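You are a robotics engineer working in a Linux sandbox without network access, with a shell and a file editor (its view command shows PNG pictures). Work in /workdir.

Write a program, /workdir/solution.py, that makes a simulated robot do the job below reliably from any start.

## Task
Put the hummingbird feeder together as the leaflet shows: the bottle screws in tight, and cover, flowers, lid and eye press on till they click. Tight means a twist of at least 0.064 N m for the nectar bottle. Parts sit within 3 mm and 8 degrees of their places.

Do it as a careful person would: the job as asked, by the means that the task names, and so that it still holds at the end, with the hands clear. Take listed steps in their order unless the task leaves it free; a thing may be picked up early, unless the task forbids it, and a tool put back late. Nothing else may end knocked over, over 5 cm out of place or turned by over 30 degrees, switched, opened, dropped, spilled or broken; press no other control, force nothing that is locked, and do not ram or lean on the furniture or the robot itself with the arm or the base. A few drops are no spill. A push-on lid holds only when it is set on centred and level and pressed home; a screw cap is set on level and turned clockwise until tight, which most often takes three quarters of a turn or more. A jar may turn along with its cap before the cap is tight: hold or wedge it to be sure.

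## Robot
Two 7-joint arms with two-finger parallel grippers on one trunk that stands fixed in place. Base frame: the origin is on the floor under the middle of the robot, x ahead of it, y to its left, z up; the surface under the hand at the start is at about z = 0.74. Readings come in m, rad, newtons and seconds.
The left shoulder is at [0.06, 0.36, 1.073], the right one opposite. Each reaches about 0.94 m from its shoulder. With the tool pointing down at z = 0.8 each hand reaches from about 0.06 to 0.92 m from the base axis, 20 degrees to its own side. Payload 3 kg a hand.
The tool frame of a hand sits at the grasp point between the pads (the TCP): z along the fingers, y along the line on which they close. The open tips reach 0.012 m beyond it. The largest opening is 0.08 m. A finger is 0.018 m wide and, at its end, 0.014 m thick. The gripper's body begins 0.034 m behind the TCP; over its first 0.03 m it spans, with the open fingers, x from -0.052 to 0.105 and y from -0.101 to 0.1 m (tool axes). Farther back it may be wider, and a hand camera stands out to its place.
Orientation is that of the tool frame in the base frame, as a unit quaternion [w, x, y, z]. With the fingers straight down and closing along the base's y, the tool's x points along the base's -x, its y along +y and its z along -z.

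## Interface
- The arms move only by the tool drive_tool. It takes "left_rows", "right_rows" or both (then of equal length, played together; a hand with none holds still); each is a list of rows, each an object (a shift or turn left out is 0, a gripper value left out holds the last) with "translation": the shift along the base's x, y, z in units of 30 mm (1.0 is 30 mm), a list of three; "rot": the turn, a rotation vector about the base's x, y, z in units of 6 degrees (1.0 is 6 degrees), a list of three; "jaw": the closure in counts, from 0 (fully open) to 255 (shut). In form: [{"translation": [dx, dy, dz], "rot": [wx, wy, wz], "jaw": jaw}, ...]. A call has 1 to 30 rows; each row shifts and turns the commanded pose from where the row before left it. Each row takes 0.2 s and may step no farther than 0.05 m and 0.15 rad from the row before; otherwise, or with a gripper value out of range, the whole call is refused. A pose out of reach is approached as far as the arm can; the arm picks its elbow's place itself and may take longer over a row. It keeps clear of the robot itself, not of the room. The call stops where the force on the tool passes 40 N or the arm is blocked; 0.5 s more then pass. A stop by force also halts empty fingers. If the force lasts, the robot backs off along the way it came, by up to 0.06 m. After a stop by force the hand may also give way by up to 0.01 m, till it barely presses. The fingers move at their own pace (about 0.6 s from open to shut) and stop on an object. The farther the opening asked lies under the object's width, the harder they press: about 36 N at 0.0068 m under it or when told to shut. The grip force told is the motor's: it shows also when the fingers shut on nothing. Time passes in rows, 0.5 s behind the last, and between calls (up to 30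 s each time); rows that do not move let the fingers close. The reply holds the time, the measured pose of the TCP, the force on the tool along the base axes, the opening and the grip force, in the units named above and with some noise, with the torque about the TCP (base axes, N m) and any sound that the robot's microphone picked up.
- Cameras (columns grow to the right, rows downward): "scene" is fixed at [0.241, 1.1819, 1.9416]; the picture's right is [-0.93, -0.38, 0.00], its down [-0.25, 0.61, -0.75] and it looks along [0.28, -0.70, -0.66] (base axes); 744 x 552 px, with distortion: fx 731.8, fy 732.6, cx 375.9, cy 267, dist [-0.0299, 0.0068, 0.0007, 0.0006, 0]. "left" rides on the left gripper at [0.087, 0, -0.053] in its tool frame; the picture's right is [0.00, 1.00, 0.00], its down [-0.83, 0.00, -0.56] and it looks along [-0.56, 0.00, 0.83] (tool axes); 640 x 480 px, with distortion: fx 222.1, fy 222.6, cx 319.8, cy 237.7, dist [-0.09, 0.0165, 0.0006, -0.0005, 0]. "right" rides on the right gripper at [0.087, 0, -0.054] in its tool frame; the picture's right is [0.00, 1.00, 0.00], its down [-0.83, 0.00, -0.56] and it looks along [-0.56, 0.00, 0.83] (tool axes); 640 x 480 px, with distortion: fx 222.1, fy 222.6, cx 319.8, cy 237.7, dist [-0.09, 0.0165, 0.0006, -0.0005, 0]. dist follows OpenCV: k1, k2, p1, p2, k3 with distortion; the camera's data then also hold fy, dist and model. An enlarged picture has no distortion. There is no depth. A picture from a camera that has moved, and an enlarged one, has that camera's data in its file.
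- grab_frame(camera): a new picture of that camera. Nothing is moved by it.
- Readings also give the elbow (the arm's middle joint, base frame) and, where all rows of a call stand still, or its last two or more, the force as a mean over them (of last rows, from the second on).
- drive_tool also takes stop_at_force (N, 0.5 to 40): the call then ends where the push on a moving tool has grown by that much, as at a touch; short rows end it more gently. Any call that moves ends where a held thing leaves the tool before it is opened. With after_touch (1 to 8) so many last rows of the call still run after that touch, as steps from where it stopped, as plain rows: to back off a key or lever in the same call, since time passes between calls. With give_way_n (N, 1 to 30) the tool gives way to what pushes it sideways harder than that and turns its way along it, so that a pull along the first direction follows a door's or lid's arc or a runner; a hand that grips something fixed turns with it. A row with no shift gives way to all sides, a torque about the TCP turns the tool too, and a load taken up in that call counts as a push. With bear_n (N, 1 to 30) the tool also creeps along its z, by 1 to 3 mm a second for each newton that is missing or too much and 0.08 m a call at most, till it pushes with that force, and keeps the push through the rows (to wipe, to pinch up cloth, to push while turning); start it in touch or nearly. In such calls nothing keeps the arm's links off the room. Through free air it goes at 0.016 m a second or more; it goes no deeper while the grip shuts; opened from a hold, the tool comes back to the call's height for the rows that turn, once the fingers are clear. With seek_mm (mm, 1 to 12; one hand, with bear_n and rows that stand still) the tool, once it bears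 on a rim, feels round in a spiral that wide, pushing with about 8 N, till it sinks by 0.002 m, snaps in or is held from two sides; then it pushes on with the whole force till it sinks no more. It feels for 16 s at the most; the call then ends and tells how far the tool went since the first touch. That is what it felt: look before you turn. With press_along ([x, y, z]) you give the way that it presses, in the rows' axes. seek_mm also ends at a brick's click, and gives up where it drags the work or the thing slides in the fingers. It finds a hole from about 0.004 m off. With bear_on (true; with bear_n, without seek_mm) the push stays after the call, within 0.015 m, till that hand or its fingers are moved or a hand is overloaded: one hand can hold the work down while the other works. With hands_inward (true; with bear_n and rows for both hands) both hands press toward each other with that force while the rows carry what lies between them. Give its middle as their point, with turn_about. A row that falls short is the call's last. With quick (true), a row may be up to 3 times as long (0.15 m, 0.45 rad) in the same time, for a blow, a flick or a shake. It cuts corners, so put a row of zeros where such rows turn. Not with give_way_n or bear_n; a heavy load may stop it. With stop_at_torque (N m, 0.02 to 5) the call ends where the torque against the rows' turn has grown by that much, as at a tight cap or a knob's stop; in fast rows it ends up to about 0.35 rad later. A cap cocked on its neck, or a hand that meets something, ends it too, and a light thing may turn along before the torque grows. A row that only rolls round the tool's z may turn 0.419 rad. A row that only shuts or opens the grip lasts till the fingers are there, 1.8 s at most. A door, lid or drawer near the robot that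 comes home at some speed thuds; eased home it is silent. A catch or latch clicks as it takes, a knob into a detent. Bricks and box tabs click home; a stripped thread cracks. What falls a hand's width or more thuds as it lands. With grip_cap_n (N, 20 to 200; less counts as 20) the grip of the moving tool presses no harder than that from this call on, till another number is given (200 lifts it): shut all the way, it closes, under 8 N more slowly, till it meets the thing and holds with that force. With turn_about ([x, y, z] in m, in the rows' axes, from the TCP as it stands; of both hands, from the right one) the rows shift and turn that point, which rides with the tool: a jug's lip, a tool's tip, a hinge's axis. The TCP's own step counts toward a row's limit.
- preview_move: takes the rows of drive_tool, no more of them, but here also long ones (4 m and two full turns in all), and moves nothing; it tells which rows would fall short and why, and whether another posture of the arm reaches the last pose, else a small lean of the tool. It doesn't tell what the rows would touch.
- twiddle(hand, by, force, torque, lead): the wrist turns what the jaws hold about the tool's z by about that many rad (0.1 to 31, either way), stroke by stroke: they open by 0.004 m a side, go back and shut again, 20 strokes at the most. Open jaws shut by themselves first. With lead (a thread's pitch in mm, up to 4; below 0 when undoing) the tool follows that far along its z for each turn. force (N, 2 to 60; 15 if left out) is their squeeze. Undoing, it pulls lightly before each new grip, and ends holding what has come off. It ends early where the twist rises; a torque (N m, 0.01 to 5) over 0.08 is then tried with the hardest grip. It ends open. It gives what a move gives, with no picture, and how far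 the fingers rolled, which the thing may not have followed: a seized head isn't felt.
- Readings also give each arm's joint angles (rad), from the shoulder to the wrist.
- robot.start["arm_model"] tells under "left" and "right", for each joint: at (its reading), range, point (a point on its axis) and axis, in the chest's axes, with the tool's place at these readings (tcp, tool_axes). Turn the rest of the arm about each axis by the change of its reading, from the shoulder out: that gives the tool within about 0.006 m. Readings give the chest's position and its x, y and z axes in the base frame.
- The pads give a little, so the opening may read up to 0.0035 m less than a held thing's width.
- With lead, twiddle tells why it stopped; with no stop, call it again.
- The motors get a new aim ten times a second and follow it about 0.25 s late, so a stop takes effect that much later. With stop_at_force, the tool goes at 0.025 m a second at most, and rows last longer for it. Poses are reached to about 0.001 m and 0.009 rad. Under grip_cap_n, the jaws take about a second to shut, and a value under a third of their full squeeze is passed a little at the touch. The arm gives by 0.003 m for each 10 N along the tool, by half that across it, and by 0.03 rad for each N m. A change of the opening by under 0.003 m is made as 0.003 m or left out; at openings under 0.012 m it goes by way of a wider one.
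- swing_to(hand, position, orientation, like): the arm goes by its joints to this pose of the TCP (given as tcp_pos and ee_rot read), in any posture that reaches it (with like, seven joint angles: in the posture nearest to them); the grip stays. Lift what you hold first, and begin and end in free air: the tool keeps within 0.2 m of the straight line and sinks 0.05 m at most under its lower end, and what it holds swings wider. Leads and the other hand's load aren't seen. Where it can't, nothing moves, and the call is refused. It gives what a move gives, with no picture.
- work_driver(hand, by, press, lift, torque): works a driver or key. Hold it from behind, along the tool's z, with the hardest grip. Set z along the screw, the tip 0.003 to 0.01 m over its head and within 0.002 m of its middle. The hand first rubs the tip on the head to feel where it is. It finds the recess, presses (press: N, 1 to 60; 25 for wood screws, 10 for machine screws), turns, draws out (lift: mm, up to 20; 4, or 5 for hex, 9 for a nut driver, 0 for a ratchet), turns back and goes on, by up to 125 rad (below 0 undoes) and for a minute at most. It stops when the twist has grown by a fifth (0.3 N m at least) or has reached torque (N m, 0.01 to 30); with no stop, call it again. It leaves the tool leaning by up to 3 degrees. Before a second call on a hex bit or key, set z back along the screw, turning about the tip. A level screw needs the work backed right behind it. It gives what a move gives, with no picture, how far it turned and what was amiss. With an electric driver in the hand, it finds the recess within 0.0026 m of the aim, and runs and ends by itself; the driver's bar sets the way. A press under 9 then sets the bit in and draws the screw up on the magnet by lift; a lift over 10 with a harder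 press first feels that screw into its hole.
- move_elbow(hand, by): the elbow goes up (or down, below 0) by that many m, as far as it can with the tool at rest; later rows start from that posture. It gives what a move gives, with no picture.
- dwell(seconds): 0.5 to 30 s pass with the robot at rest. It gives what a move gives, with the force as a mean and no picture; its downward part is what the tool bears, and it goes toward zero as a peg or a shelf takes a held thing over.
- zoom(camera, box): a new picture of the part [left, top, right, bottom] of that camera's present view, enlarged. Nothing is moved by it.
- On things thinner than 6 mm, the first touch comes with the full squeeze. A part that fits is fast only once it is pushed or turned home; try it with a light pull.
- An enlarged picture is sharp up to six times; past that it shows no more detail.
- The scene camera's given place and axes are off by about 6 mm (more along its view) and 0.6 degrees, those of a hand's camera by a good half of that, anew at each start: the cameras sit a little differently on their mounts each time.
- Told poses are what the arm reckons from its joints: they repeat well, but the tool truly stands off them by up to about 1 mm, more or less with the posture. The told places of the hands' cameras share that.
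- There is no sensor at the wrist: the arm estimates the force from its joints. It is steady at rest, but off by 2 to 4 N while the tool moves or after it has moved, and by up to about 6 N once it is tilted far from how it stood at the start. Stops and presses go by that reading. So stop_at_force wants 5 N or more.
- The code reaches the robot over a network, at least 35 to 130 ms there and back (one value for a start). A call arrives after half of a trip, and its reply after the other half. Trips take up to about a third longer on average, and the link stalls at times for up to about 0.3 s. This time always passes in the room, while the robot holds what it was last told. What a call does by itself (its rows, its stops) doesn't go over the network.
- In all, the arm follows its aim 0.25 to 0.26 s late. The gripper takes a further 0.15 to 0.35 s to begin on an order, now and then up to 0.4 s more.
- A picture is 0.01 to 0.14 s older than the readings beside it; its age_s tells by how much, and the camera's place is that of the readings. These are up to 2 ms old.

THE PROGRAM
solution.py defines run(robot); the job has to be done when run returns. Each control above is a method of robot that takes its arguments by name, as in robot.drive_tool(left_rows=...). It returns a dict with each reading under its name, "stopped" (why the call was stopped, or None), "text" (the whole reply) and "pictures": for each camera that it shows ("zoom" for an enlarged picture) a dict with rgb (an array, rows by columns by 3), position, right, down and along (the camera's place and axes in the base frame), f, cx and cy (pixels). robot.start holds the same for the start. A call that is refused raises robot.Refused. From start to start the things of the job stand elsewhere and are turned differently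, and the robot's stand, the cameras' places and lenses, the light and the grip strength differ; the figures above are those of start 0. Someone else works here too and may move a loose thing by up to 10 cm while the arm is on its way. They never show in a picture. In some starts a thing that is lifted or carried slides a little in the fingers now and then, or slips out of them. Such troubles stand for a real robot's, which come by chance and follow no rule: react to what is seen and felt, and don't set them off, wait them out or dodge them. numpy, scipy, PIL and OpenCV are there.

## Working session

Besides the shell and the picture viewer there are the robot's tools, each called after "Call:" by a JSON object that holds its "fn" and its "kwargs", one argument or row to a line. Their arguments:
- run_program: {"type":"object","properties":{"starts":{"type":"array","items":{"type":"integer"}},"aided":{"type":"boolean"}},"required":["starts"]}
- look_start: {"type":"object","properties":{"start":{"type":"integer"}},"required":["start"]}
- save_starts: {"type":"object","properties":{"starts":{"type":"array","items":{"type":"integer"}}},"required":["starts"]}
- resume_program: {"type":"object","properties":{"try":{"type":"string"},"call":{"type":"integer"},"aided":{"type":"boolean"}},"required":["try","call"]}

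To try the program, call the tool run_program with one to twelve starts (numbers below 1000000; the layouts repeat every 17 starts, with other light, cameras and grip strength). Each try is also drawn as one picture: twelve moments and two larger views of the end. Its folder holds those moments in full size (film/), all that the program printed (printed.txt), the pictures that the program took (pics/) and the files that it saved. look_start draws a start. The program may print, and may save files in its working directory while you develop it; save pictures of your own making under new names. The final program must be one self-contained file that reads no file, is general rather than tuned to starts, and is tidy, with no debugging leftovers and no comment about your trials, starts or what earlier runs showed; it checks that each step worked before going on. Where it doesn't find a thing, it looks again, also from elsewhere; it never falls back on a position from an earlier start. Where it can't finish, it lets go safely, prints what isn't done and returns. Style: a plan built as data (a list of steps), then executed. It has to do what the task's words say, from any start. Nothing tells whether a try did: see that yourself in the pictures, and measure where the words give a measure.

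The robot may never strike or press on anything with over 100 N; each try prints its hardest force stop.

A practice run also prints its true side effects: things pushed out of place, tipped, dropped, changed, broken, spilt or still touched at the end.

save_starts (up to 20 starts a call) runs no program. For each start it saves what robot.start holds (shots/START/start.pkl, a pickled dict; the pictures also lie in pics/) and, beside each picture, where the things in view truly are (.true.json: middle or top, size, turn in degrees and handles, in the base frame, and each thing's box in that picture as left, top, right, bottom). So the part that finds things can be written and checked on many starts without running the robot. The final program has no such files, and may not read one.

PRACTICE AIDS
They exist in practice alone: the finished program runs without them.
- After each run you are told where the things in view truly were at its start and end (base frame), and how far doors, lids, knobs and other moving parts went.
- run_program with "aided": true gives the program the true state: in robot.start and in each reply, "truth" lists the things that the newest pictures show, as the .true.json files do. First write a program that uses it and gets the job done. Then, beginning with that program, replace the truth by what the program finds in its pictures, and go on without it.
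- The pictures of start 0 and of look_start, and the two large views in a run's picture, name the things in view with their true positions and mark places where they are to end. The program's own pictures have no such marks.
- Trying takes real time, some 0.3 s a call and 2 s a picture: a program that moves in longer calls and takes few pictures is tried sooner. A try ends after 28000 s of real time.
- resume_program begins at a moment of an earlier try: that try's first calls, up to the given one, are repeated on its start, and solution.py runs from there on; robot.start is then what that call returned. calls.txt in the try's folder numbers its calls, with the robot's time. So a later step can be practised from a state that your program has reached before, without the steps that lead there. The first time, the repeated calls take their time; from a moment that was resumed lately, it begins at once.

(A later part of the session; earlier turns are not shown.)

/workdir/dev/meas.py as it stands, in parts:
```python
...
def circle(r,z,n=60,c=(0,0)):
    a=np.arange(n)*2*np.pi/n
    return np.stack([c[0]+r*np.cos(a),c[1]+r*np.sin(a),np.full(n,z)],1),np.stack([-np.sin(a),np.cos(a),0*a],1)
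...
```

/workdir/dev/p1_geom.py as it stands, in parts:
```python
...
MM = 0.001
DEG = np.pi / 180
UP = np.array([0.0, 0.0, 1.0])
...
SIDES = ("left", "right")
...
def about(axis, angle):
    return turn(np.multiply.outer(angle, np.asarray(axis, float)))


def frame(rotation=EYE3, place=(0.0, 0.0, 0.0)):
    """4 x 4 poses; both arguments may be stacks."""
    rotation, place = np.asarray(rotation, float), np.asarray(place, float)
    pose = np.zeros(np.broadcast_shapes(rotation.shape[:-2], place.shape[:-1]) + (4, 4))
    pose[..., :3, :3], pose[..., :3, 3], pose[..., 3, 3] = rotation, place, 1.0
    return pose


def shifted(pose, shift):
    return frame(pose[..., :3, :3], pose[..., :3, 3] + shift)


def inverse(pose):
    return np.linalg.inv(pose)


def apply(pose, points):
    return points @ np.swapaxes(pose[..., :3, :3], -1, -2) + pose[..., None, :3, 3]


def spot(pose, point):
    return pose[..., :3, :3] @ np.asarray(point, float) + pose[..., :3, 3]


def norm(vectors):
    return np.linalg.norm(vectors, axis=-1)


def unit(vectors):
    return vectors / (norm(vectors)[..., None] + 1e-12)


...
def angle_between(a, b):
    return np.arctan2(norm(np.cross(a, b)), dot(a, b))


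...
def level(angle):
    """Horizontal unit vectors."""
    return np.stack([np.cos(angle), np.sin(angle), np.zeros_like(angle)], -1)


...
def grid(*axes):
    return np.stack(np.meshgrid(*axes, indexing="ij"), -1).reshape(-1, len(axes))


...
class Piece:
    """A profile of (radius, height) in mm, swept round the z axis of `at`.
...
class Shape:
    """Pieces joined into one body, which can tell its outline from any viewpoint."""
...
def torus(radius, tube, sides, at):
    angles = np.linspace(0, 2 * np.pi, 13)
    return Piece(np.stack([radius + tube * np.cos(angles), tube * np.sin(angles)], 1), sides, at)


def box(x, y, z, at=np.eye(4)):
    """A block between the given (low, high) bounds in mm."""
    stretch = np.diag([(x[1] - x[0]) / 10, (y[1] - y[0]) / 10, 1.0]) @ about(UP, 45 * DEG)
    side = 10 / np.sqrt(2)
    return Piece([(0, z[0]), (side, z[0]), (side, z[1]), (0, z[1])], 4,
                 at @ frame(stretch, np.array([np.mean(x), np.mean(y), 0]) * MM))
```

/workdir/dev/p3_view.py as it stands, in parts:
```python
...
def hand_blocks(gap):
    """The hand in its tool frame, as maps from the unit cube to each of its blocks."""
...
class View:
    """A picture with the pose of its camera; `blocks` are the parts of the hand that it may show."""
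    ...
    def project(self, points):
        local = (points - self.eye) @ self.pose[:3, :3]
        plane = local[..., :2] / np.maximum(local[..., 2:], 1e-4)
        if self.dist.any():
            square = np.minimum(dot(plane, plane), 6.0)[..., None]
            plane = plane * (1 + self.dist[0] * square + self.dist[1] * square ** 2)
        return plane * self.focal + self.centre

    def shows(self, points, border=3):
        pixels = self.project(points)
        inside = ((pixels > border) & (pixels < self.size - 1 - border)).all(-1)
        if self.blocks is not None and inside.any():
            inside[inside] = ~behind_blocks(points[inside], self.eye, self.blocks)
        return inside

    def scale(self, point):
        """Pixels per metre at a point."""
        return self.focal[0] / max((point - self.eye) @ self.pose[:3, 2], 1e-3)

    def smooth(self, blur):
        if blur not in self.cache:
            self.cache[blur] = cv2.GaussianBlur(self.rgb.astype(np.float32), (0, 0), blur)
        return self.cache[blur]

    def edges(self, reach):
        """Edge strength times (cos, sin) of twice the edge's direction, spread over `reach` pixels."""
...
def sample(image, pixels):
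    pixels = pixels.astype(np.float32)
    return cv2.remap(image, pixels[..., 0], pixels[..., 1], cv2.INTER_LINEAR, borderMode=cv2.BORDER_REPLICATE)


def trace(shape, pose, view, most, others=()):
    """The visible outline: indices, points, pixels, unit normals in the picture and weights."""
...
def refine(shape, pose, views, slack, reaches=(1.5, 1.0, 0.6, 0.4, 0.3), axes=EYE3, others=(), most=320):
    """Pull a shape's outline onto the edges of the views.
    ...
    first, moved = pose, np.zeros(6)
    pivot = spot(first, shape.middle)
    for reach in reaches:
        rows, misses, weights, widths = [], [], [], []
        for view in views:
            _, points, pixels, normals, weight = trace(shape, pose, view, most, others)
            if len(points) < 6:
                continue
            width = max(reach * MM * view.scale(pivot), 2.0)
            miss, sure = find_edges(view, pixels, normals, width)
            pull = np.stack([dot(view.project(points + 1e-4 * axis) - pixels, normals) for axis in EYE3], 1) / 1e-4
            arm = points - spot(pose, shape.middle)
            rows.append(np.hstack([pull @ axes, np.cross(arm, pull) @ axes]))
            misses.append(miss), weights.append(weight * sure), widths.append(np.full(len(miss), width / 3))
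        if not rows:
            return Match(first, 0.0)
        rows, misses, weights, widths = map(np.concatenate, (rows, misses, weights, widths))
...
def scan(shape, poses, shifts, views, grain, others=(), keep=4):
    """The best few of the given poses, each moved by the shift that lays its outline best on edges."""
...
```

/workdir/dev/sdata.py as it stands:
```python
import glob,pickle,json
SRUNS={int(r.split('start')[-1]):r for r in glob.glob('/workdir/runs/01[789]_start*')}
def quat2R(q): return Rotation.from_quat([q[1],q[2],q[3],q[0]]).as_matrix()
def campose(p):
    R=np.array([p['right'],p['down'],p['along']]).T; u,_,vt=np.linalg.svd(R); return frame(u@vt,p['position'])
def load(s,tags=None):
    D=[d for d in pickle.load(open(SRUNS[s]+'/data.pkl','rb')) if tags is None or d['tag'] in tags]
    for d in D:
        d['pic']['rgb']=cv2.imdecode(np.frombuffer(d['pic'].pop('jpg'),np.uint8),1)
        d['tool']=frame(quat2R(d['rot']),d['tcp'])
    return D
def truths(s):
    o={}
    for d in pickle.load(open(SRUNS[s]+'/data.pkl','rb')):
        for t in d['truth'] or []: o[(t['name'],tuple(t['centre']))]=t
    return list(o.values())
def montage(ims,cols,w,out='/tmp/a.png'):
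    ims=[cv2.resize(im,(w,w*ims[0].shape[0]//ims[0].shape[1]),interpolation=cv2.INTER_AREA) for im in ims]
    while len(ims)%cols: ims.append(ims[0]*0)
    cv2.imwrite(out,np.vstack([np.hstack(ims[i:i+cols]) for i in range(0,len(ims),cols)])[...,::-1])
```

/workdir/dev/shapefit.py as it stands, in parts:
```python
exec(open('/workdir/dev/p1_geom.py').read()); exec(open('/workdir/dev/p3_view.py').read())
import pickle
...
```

```bash
cd /workdir/dev && cat > p2_parts.py <<'EOF'


class Wire:
    """Straight edges that always show, with the interface of a Shape."""

    def __init__(self, edges, middle):
        share = np.linspace(0.12, 0.88, 9)[:, None]
        self.points = (edges[:, :1] + share * (edges[:, 1:] - edges[:, :1])).reshape(-1, 3)
        self.tangents, self.middle = unit(edges[:, 1] - edges[:, 0]).repeat(len(share), 0), middle

    def outline(self, eye, most):
        return np.arange(len(self.points)), np.ones(len(self.points), bool)


def open_hand_edges():
    """The edges of the wide open hand that its own camera sees, in the tool frame."""
    finger = np.reshape([
        (7.4, 40.1, 10.9, 7.4, 48.8, 11.1), (8.9, 49.5, 7.6, 9.2, 49.5, -7.5),
        (8.6, 48.1, -5.8, -8.7, 48.1, -5.8), (-8.3, 47.3, -5.6, -7.6, 39.0, -5.7),
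        (-8.8, 40.3, -6.8, -8.7, 40.1, 0.5), (9.1, 54.3, 8.2, 9.3, 54.4, -7.8),
        (9.4, 55.6, -6.0, 10.8, 65.2, -22.4), (10.8, 65.3, -22.9, 10.9, 65.2, -32.4),
        (-9.0, 48.4, -6.4, -9.9, 56.4, -20.3), (10.1, 52.2, -23.0, -7.3, 52.6, -22.8),
        (9.2, 48.3, -6.2, 10.7, 58.6, -24.1)], (-1, 2, 3))
    body = [[(15.05, y, -34.4), (15.05, y + 30, -34.4)] for y in (-45, -15, 15)]
    return np.concatenate([finger, finger * [1, -1, 1], body]) * MM


# ---------------------------------------------------------------- the things of the job

def fivefold(pose):
    return [frame(about(UP, k * 72 * DEG)) @ pose for k in range(5)]


def solid(*profile, **options):
    """A piece whose profile begins and ends on its axis."""
    return Piece([(0, profile[0][1]), *profile, (0, profile[-1][1])], **options)


def bore(radius, chamfer, top, bottom, x=0, y=0, at=np.eye(4)):
    return Piece([(radius + chamfer, top), (radius, top - chamfer), (radius, bottom), (0, bottom), (0, top)], 20,
                 at @ frame(place=(x * MM, y * MM, 0)), marks=(0, 1), hole=True)


@dataclass(eq=False)
class Kind:
    """What is known of one kind of thing; its z axis points up in the finished feeder.

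    `rests` are the (tilt, spin) in degrees in which it can lie, `period` is the turn about its axis
    after which it looks the same (0 if it is round) and `grips` are (width, low, high, off axis) in mm
    of the straight walls that the fingers may take.
    """
    name: str
    count: int
    colour: str
    shape: Shape
    rests: tuple = ((0, 0),)
    period: int = 0
    grips: tuple = ()


BASIN = Kind("basin", 1, "red", Shape([
    solid((59, 0), (60, 1), (60, 27.8), (57.1, 27.8), (57.1, 4.6), (15.1, 4.6), (15.1, 10), (12.7, 10), (12.7, 4.6),
          sides=72),
    torus(84.6, 2.4, 48, frame(place=(0, 0, 5.2 * MM))),
    *[box((59, 84), (-2.4, 2.4), (3.2, 7.2), at) for at in fivefold(np.eye(4))]], 4),
    period=72, grips=((3, 14, 27.8, 58.5),))
COVER = Kind("cover", 1, "red", Shape([
    Piece([(8, 0), (55, 0), (55, 7), (60, 7), (60, 14), (21, 14), (21, 33.1), (16.9, 33.1), (15.4, 31.6),
           (15.4, 15.5), (8, 15.5), (8, 0)], 72),
    *[bore(4.25, 1, 14, 0, 43, at=at) for at in fivefold(np.eye(4))]], 4),
    period=72, grips=((42, 15, 33, 0),))
VALVE = Kind("float valve", 1, "white", Shape([Piece([(0, 0), (11.75, 0), (11.75, 17.9), (0, 23)], 32)], 1.5),
             rests=((0, 0), (90, 0), (156.5, 0)), grips=((23.5, 0, 17.9, 0),))
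FLOWER = Kind("flower", 5, "white", Shape([
    solid((3, 0), (4, 1), (4, 13.1), (9.1, 13.1), (9.1, 15.1), sides=24),
    solid((11.28, 14.8), (11.28, 21.1), sides=60, lobes=0.11),
    solid((5.2, 21.1), (5.2, 22), (4.6, 23.4), (3.2, 24), (1.5, 24), sides=24, marks=(5,))], 1),
    rests=((0, 0), (54, 36), (90, 36), (180, 0)), period=72, grips=((23, 14.8, 21.1, 0), (8, 0, 13, 0)))
BOTTLE = Kind("bottle", 1, "clear", Shape([
    solid((14.7, 0), (14.7, 15), (21, 15), (26, 27.5), (26, 115.5), (23, 115.5), marks=(6,))], 3, clear=True),
    rests=((0, 0), (90, 0), (180, 0)), grips=((52, 28, 115.5, 0),))
LID = Kind("lid", 1, "red", Shape([
    solid((22, 0), (22, 7.5), (26.8, 7.5), (26.8, 22.2), (5.2, 22.2), (4.3, 21.3), (4.3, 8), sides=64)], 2),
    rests=((0, 0), (90, 0), (180, 0)), grips=((53.6, 7.5, 22.2, 0),))
EYE = Kind("hanging eye", 1, "gold", Shape([
    solid((2.8, 0), (4, 1.2), (4, 12), (7.5, 12), (7.5, 26.8), sides=32),
    torus(12, 2.4, 12, frame(about((0, 1, 0), 90 * DEG), (0, 0, 40.1 * MM)))], 1.2),
    rests=((100.5, 0),), period=180, grips=((15, 12, 26.8, 0),))
LONG_BOARD = Kind("long board", 1, "wood", Shape([
    box((-85, 85), (-55, 55), (0, 22)),
    *[bore(4.5, 0.5, 22, 8, x, y) for x in (-60, 0, 60) for y in (-28, 28)]], 5), period=180)
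SQUARE_BOARD = Kind("square board", 1, "wood", Shape([
    box((-45, 45), (-45, 45), (0, 22)), bore(15.5, 0.5, 22, 4)], 4), period=90)
LEAFLET = Kind("leaflet", 1, "paper", Shape([
    box((0, 4), (-210, 210), (0, 325), frame(about((0, 1, 0), 36 * DEG), (0, 0, 2 * MM)))], 8), period=360)
EOF
cat > /tmp/t5.py <<'EOF'
for f in ('p1_geom','p2_parts','p3_view','sdata'): exec(open(f'/workdir/dev/{f}.py').read())
np.set_printoptions(precision=2,suppress=True,linewidth=170)
import time
WIRE=pickle.load(open('/workdir/dev/wire.pkl','rb')); out=[]; sup=[]; CAL={}
def calib(views,mount):
    W=Wire(open_hand_edges(),mount[:3,3])
    P=scan(W,[np.eye(4)],grid(*[np.arange(-9,9.1,1.5)*MM]*3),views,1.5*MM,keep=1)[0]
    return refine(W,P,views,(3,3,3,.2,.2,.2),(2,1.5,1,0.7,0.5,0.4))
t0=time.time()
for s in sorted(SRUNS):
    D=load(s,['fing'])
    for h in SIDES:
        ds=[d for d in D if d['hand']==h]; mount=inverse(ds[0]['tool'])@campose(ds[0]['pic'])
        vs=[View(d['pic'],mount) for d in ds]
        ms=[calib([v],mount) for v in vs]; both=calib(vs,mount); CAL[s,h]=inverse(both.pose)@mount
        ref=inverse(WIRE['fix'][s,h])@WIRE['MOUNT']
        for m in ms:
            c=inverse(m.pose)@mount; out.append(np.concatenate([spot(c,[0,0.04*k,z])-spot(ref,[0,0.04*k,z]) for k,z in ((0,0.1),(0,0.16),(3,0.36))])/MM); sup.append(m.support)
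out=np.array(out); print(out.mean(0),out.std(0),abs(out).max(0),np.sort(sup)[:8],time.time()-t0)
pickle.dump(CAL,open('/workdir/dev/scal.pkl','wb'))
EOF
python3 /tmp/t5.py
```

```text
[-0.31  0.01 -0.23 -0.32  0.08 -0.24 -0.35  0.16 -0.29] [0.5  0.47 0.36 0.59 0.53 0.35 0.83 0.83 0.82] [1.57 1.46 1.3  1.6  1.73 1.25 2.08 2.29 3.19] [0.83 0.83 0.85 0.86 0.88 0.9  0.9  0.91] 15.7292640209198
```

```bash
cd /workdir/dev && cat >> /tmp/t5.py <<'EOF'
o=out.reshape(-1,2,9); print('pair',((o[:,0]-o[:,1])/1.414).std(0)); print(o[:6,0,:3]); print([(inverse(d['tool'])@campose(d['pic']))[:3,3]/MM for s in sorted(SRUNS)[:3] for d in load(s,['fing'])[::2]], WIRE['MOUNT'][:3,3]/MM)
EOF
python3 /tmp/t5.py; grep -n "MOUNT\|def local" m8.py | cut -c1-160
```

```text
[-0.31  0.01 -0.23 -0.32  0.08 -0.24 -0.35  0.16 -0.29] [0.5  0.47 0.36 0.59 0.53 0.35 0.83 0.83 0.82] [1.57 1.46 1.3  1.6  1.73 1.25 2.08 2.29 3.19] [0.83 0.83 0.85 0.86 0.88 0.9  0.9  0.91] 16.924161195755005
pair [0.38 0.42 0.24 0.38 0.42 0.24 0.38 0.44 0.24]
[[ 0.38  0.22 -0.13]
 [-0.09 -0.02  0.07]
 [-0.07 -0.15  0.03]
 [-0.52  0.78 -0.09]
 [-1.05 -0.25 -0.03]
 [-0.88 -0.05  0.33]]
[array([ 87.31,   0.12, -53.57]), array([ 86.8 ,   0.4 , -54.24]), array([ 86.52,   0.22, -51.82]), array([ 86.91,   0.62, -54.54]), array([ 87.18,   0.51, -53.19]), array([ 86.75,   0.31, -54.37])] [ 86.77  -0.08 -53.93]
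13:MOUNT=frame(Rotation.from_matrix([m[:3,:3] for m in MO]).mean().as_matrix(),np.mean([m[:3,3] for m in MO],0))
14:def local(d): return View(d['pic'],MOUNT)
72:pickle.dump(dict(MOUNT=MOUNT,p=p,SEG=SEG,fix={c[0][0].name:f for c,f in zip(cams,fix)}),open('/workdir/dev/wire.pkl','wb'))
```

```bash
cd /workdir/dev && sed -i 's/view.scale(pivot)/view.scale(points.mean(0))/' p3_view.py && python3 /tmp/t5.py | head -2
```

```text
[ 0.   -0.01 -0.    0.    0.01 -0.    0.    0.08  0.  ] [0.05 0.07 0.03 0.1  0.03 0.02 0.21 0.43 0.25] [0.14 0.14 0.09 0.28 0.07 0.05 0.58 0.9  0.72] [0.74 0.75 0.77 0.78 0.8  0.8  0.81 0.81] 7.5297324657440186
pair [0.03 0.02 0.02 0.05 0.02 0.01 0.09 0.08 0.1 ]
```

```bash
cd /workdir/dev && cat >> sdata.py <<'EOF'
def sviews(s,tags=('wide','tile')):
    CAL=pickle.load(open('/workdir/dev/scal.pkl','rb')); V=[]
    for d in load(s,tags):
        v=View(d['pic'],d['tool']@CAL[s,d['hand']],d['tool']@hand_blocks(0.08)[:7]); v.tag=d['tag']; V.append(v)
    return V
EOF
cat > /tmp/t6.py <<'EOF'
for f in ('p1_geom','p2_parts','p3_view','sdata'): exec(open(f'/workdir/dev/{f}.py').read())
np.set_printoptions(precision=2,suppress=True,linewidth=170)
from collections import defaultdict
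S=defaultdict(list); crops=defaultdict(list)
for s in sorted(SRUNS):
    T=truths(s)
    for v in sviews(s,('wide',)):
        grey=np.median(v.rgb[::6,100:540:6].reshape(-1,3),0)
        im=(v.smooth(0.9)+8)/(grey+8)
        S['grey'].append([*grey])
        for t in T:
            c=np.array(t['centre']); top=t['foot_top_z'][1]; n=t['name']
            r={'feeder basin':0.035,'feeder cover':0.03,'bottle lid':0.015,'float valve':0.005,'feeder flower':0.008,'nectar bottle':0.012,'parts board':0.035}.get(n)
            if r is None: continue
            z={'feeder basin':0.745,'feeder cover':0.754,'nectar bottle':0.766}.get(n,top-0.002)
            P=c*[1,1,0]+[0,0,z]+r*level(np.arange(12)*30*DEG)
            if not v.shows(P).all(): continue
            col=np.median(sample(im,v.project(P)[None])[0],0)
            bg=np.median(sample(im,v.project(c*[1,1,0]+[0,0,0.74]+0.045*level(np.arange(24)*15*DEG))[None])[0],0)
            S[n].append([(col[0]-col[1])/(col[0]+col[1]),(col[1]-col[2])/(col[1]+col[2]),col.mean(),col.mean()/bg.mean()])
            if n in('feeder flower','float valve','nectar bottle'):
                p=v.project(c); h=55 if 'bottle' in n else 24
                crops[n].append((col.mean()/bg.mean() if h<30 else (col[0]-col[1])/(col[0]+col[1]),cv2.resize(cv2.getRectSubPix(v.rgb,(2*h,2*h),tuple(p)),(150,150),interpolation=cv2.INTER_CUBIC)))
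for n,a in S.items(): print(n,len(a),np.percentile(a,[0,3,50,97,100],axis=0).T.round(2).tolist())
montage([c for n,k in (('feeder flower',24),('float valve',12),('nectar bottle',12)) for _,c in sorted(crops[n],key=lambda p:p[0])[:k]],12,150)
EOF
python3 /tmp/t6.py
```

```text
grey 102 [[63.0, 77.39, 140.0, 181.82, 187.0], [55.0, 70.57, 129.0, 170.88, 187.0], [48.0, 62.72, 129.0, 175.97, 195.0]]
feeder basin 38 [[0.32, 0.38, 0.47, 0.52, 0.52], [-0.04, -0.01, 0.01, 0.04, 0.04], [0.61, 0.61, 0.72, 0.89, 0.96], [1.06, 1.09, 1.14, 1.19, 1.24]]
feeder flower 183 [[-0.08, -0.06, -0.02, 0.01, 0.03], [-0.02, -0.01, 0.02, 0.04, 0.11], [0.82, 1.32, 1.71, 2.05, 2.3], [0.95, 1.2, 1.5, 1.82, 2.33]]
parts board 70 [[0.03, 0.05, 0.09, 0.12, 0.12], [0.07, 0.08, 0.11, 0.14, 0.15], [0.7, 0.72, 0.85, 1.0, 1.11], [0.96, 0.97, 1.03, 1.11, 1.14]]
float valve 40 [[-0.1, -0.08, -0.03, 0.0, 0.01], [-0.02, -0.01, 0.01, 0.03, 0.03], [1.36, 1.43, 1.65, 1.93, 2.0], [1.34, 1.38, 1.5, 1.82, 1.9]]
feeder cover 29 [[0.28, 0.33, 0.49, 0.53, 0.53], [-0.0, -0.0, 0.02, 0.04, 0.04], [0.61, 0.61, 0.66, 0.81, 0.88], [0.89, 0.9, 0.93, 0.99, 0.99]]
bottle lid 33 [[0.16, 0.27, 0.43, 0.51, 0.53], [0.0, 0.01, 0.02, 0.03, 0.03], [0.64, 0.68, 0.85, 1.07, 1.37], [0.67, 0.68, 0.84, 0.98, 1.08]]
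nectar bottle 35 [[-0.05, -0.05, 0.01, 0.04, 0.05], [-0.03, -0.01, 0.01, 0.03, 0.03], [0.64, 0.66, 0.85, 1.31, 1.38], [0.71, 0.79, 0.97, 1.37, 1.41]]
```

View /tmp/a.png

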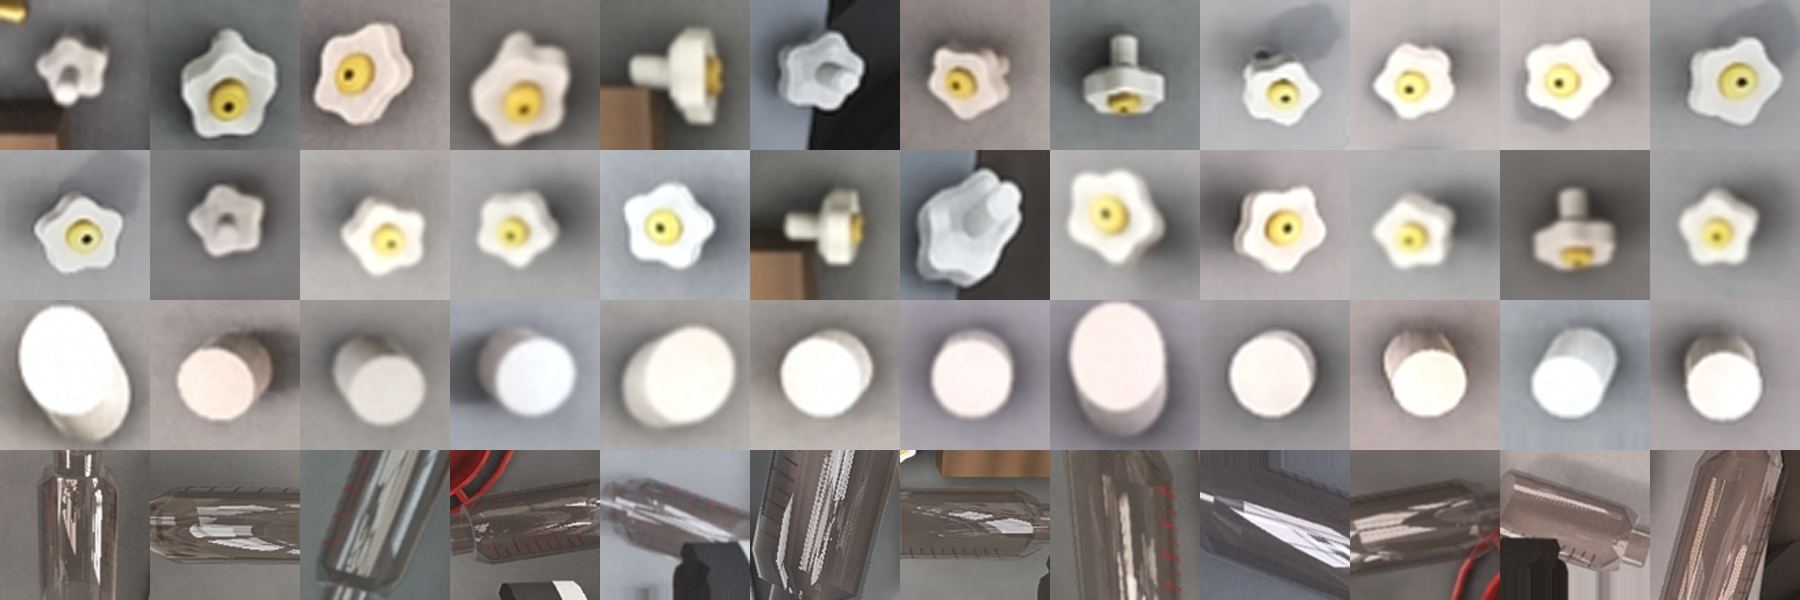

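```bash
cd /workdir/dev && cat > p4_find.py <<'EOF'


# ---------------------------------------------------------------- finding things

@dataclass(eq=False)
class Thing:
    kind: Kind
    pose: np.ndarray
    support: float = 0.0

    @property
    def middle(self):
        return spot(self.pose, self.kind.shape.middle)

    @property
    def tilt(self):
        return angle_between(self.pose[:3, 2], UP)

    @property
    def points(self):
        return apply(self.pose, self.kind.shape.points)


def resting(shape, rotation, place):
    """The pose with this rotation that has its middle over `place` and its lowest point at that height."""
    pose = frame(rotation, place - rotation @ shape.middle * [1, 1, 0])
    return shifted(pose, -UP * (shape.points @ rotation[2]).min())


def rest_poses(kind, place):
    """The ways in which a thing can lie at a place, close enough to each other for a fit to begin."""
    step = min(15, 6 * MM / kind.shape.radius / DEG)
    for tilt, spin in kind.rests:
        span = kind.period if tilt % 180 == 0 else 360
        for angle in np.linspace(0, span, max(1, round(span / step)), endpoint=False):
            yield resting(kind.shape, about(UP, angle * DEG) @ about((0, 1, 0), tilt * DEG) @ about(UP, spin * DEG),
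                          place)


def best_views(views, shape, place, most=3):
    """Of each viewpoint the picture that shows most of a thing, best first."""
    ring = place + min(shape.radius, 0.06) * level(np.arange(8) * np.pi / 4)
    worth = {view: view.shows(ring).mean() ** 3 * view.focal[0] / norm(view.eye - place) ** 2 for view in views}
    chosen = []
    for view in sorted(views, key=worth.get, reverse=True):
        if worth[view] > 0.15 * max(worth.values()) and all(norm(view.eye - v.eye) > 0.02 for v in chosen):
            chosen.append(view)
    return chosen[:most]


def locate(kind, poses, views, spread, others=(), rise=0.0):
    """Fit a thing that lies within `spread` of one of the poses, or up to `rise` above it."""
    shape = kind.shape
    grain = np.clip(shape.radius / 14, 1.2 * MM, 5 * MM)
    steps = np.linspace(-spread, spread, 2 * round(spread / grain) + 1)
    shifts = grid(steps, steps, np.arange(0, rise + 1e-6, 1.5 * grain))
    lean = 6.0 if len(kind.rests) > 1 or kind.rests[0][0] else 0.3
    reaches = [max(grain / MM * share, 0.3) for share in (1.3, 0.9, 0.6, 0.35, 0.2)]
    matches = [refine(shape, pose, views, (5, 5, 1.5, lean, lean, 10), reaches, others=others)
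               for pose in scan(shape, poses, shifts, views, grain, others)]
    best = max(matches, key=lambda match: match.support)
    return Thing(kind, best.pose, best.support)


def colour_cue(colour, view, points):
    """How much the points of a grid over the table look like a thing of this colour."""
    pixels = view.project(points)
    if colour == "clear":
        return norm(sample(view.edges(2), pixels))
    tones = sample(view.smooth(0.9), pixels) + 8
    table = (points[..., 0] > 0.58) & (points[..., 0] < 0.9) & (pixels > 0).all(-1) & (pixels < view.size).all(-1)
    r, g, b = np.moveaxis(tones / np.median(tones[table] if table.any() else tones, axis=0), -1, 0)
    red, warm = (r - g) / (r + g), (g - b) / (g + b)
    if colour == "red":
        return np.clip((red - 0.14) / 0.08, 0, 1)
    if colour == "gold":
        return np.clip((warm - 0.16) / 0.1, 0, 1)
    if colour == "wood":
        return np.clip((np.minimum(warm, red + 0.03) - 0.03) / 0.04, 0, 1) * (warm < 0.2)
    return np.log(g)


def likely_places(kind, views, table, known):
    """Places on the table whose colour stands out as this kind of thing would, best first."""
    cell = 2.5 * MM
    xs, ys = np.arange(0.46, 1.0, cell), np.arange(-0.66, 0.7, cell)
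    points = grid(xs, ys, [table + 0.016]).reshape(len(xs), len(ys), 3)
    size = 0.4 * min(kind.shape.radius, 0.075) / cell
    total, weight = np.zeros(points.shape[:2]), np.full(points.shape[:2], 1e-3)
    for view in views:
        pixels = view.project(points)
        free = view.free_of(known if kind.colour == "clear" else [t for t in known if t.kind is LEAFLET])
        inside = ((pixels > 0) & (pixels < view.size - 1)).all(-1)
        seen = sample(free, pixels) * inside
        cue = colour_cue(kind.colour, view, points)
        if kind.colour == "white":
            cue = cue - cv2.GaussianBlur(cue * seen, (0, 0), 2.5 * size) / (
                cv2.GaussianBlur(seen, (0, 0), 2.5 * size) + 1e-6)
        total += cue * seen
        weight += inside
    fine, coarse = (cv2.GaussianBlur(total / weight, (0, 0), size * factor) for factor in (1, 2))
    score = fine - 0.6 * coarse
    peaks = np.argwhere((score >= cv2.dilate(score, np.ones((2 * round(size) + 1,) * 2))) & (score > 0.02))
    return [points[i, j] for i, j in sorted(peaks, key=lambda peak: -score[tuple(peak)])]
EOF
python3 - <<'EOF'
s=open('/workdir/dev/p3_view.py').read()
s=s.replace('''    def scale(self, point):''','''    def free_of(self, things):
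        """A mask of the pixels that show neither the hand nor one of the things."""
        mask = np.ones(self.rgb.shape[:2], np.float32)
        corners = apply(self.blocks, grid(*[(0.0, 1.0)] * 3))
        for points in [*corners, *(thing.points for thing in things)]:
            ahead = points[(points - self.eye) @ self.pose[:3, 2] > 0.01]
            if len(ahead):
                cv2.fillConvexPoly(mask, cv2.convexHull(self.project(ahead).astype(np.int32)), 0)
        return cv2.erode(mask, np.ones((9, 9)))

    def scale(self, point):''')
open('/workdir/dev/p3_view.py','w').write(s)
EOF
cat > /tmp/t7.py <<'EOF'
for f in ('p1_geom','p2_parts','p3_view','p4_find','sdata'): exec(open(f'/workdir/dev/{f}.py').read())
np.set_printoptions(precision=1,suppress=True,linewidth=170)
import time
# leaflet and boards at their true places
ims=[]
for s in (0,24,30):
    T=truths(s); V=sviews(s,('wide',)); items=[]
    for t in T:
        c=np.array(t['centre'])
        if t['name']=='leaflet':
            R=about(UP,(t['yaw']+90)*DEG); items.append((LEAFLET,frame(R,c*[1,1,0]+[0,0,0.74]-R@[0.0965,0,0])))
        if t['name']=='parts board':
            items.append((LONG_BOARD if t['size'][0]>0.1 else SQUARE_BOARD,frame(about(UP,t['yaw']*DEG),c*[1,1,0]+[0,0,0.74])))
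    for v in (V[1],V[3]):
        im=v.rgb.copy()
        for k,P in items:
            for p in trace(k.shape,P,v,300)[2]: cv2.circle(im,(int(p[0]*16),int(p[1]*16)),14,(0,255,0),-1,cv2.LINE_AA,4)
        ims.append(im)
montage(ims[::2]+ims[1::2],3,640)
EOF
python3 /tmp/t7.py
```

```text
(no output)
```

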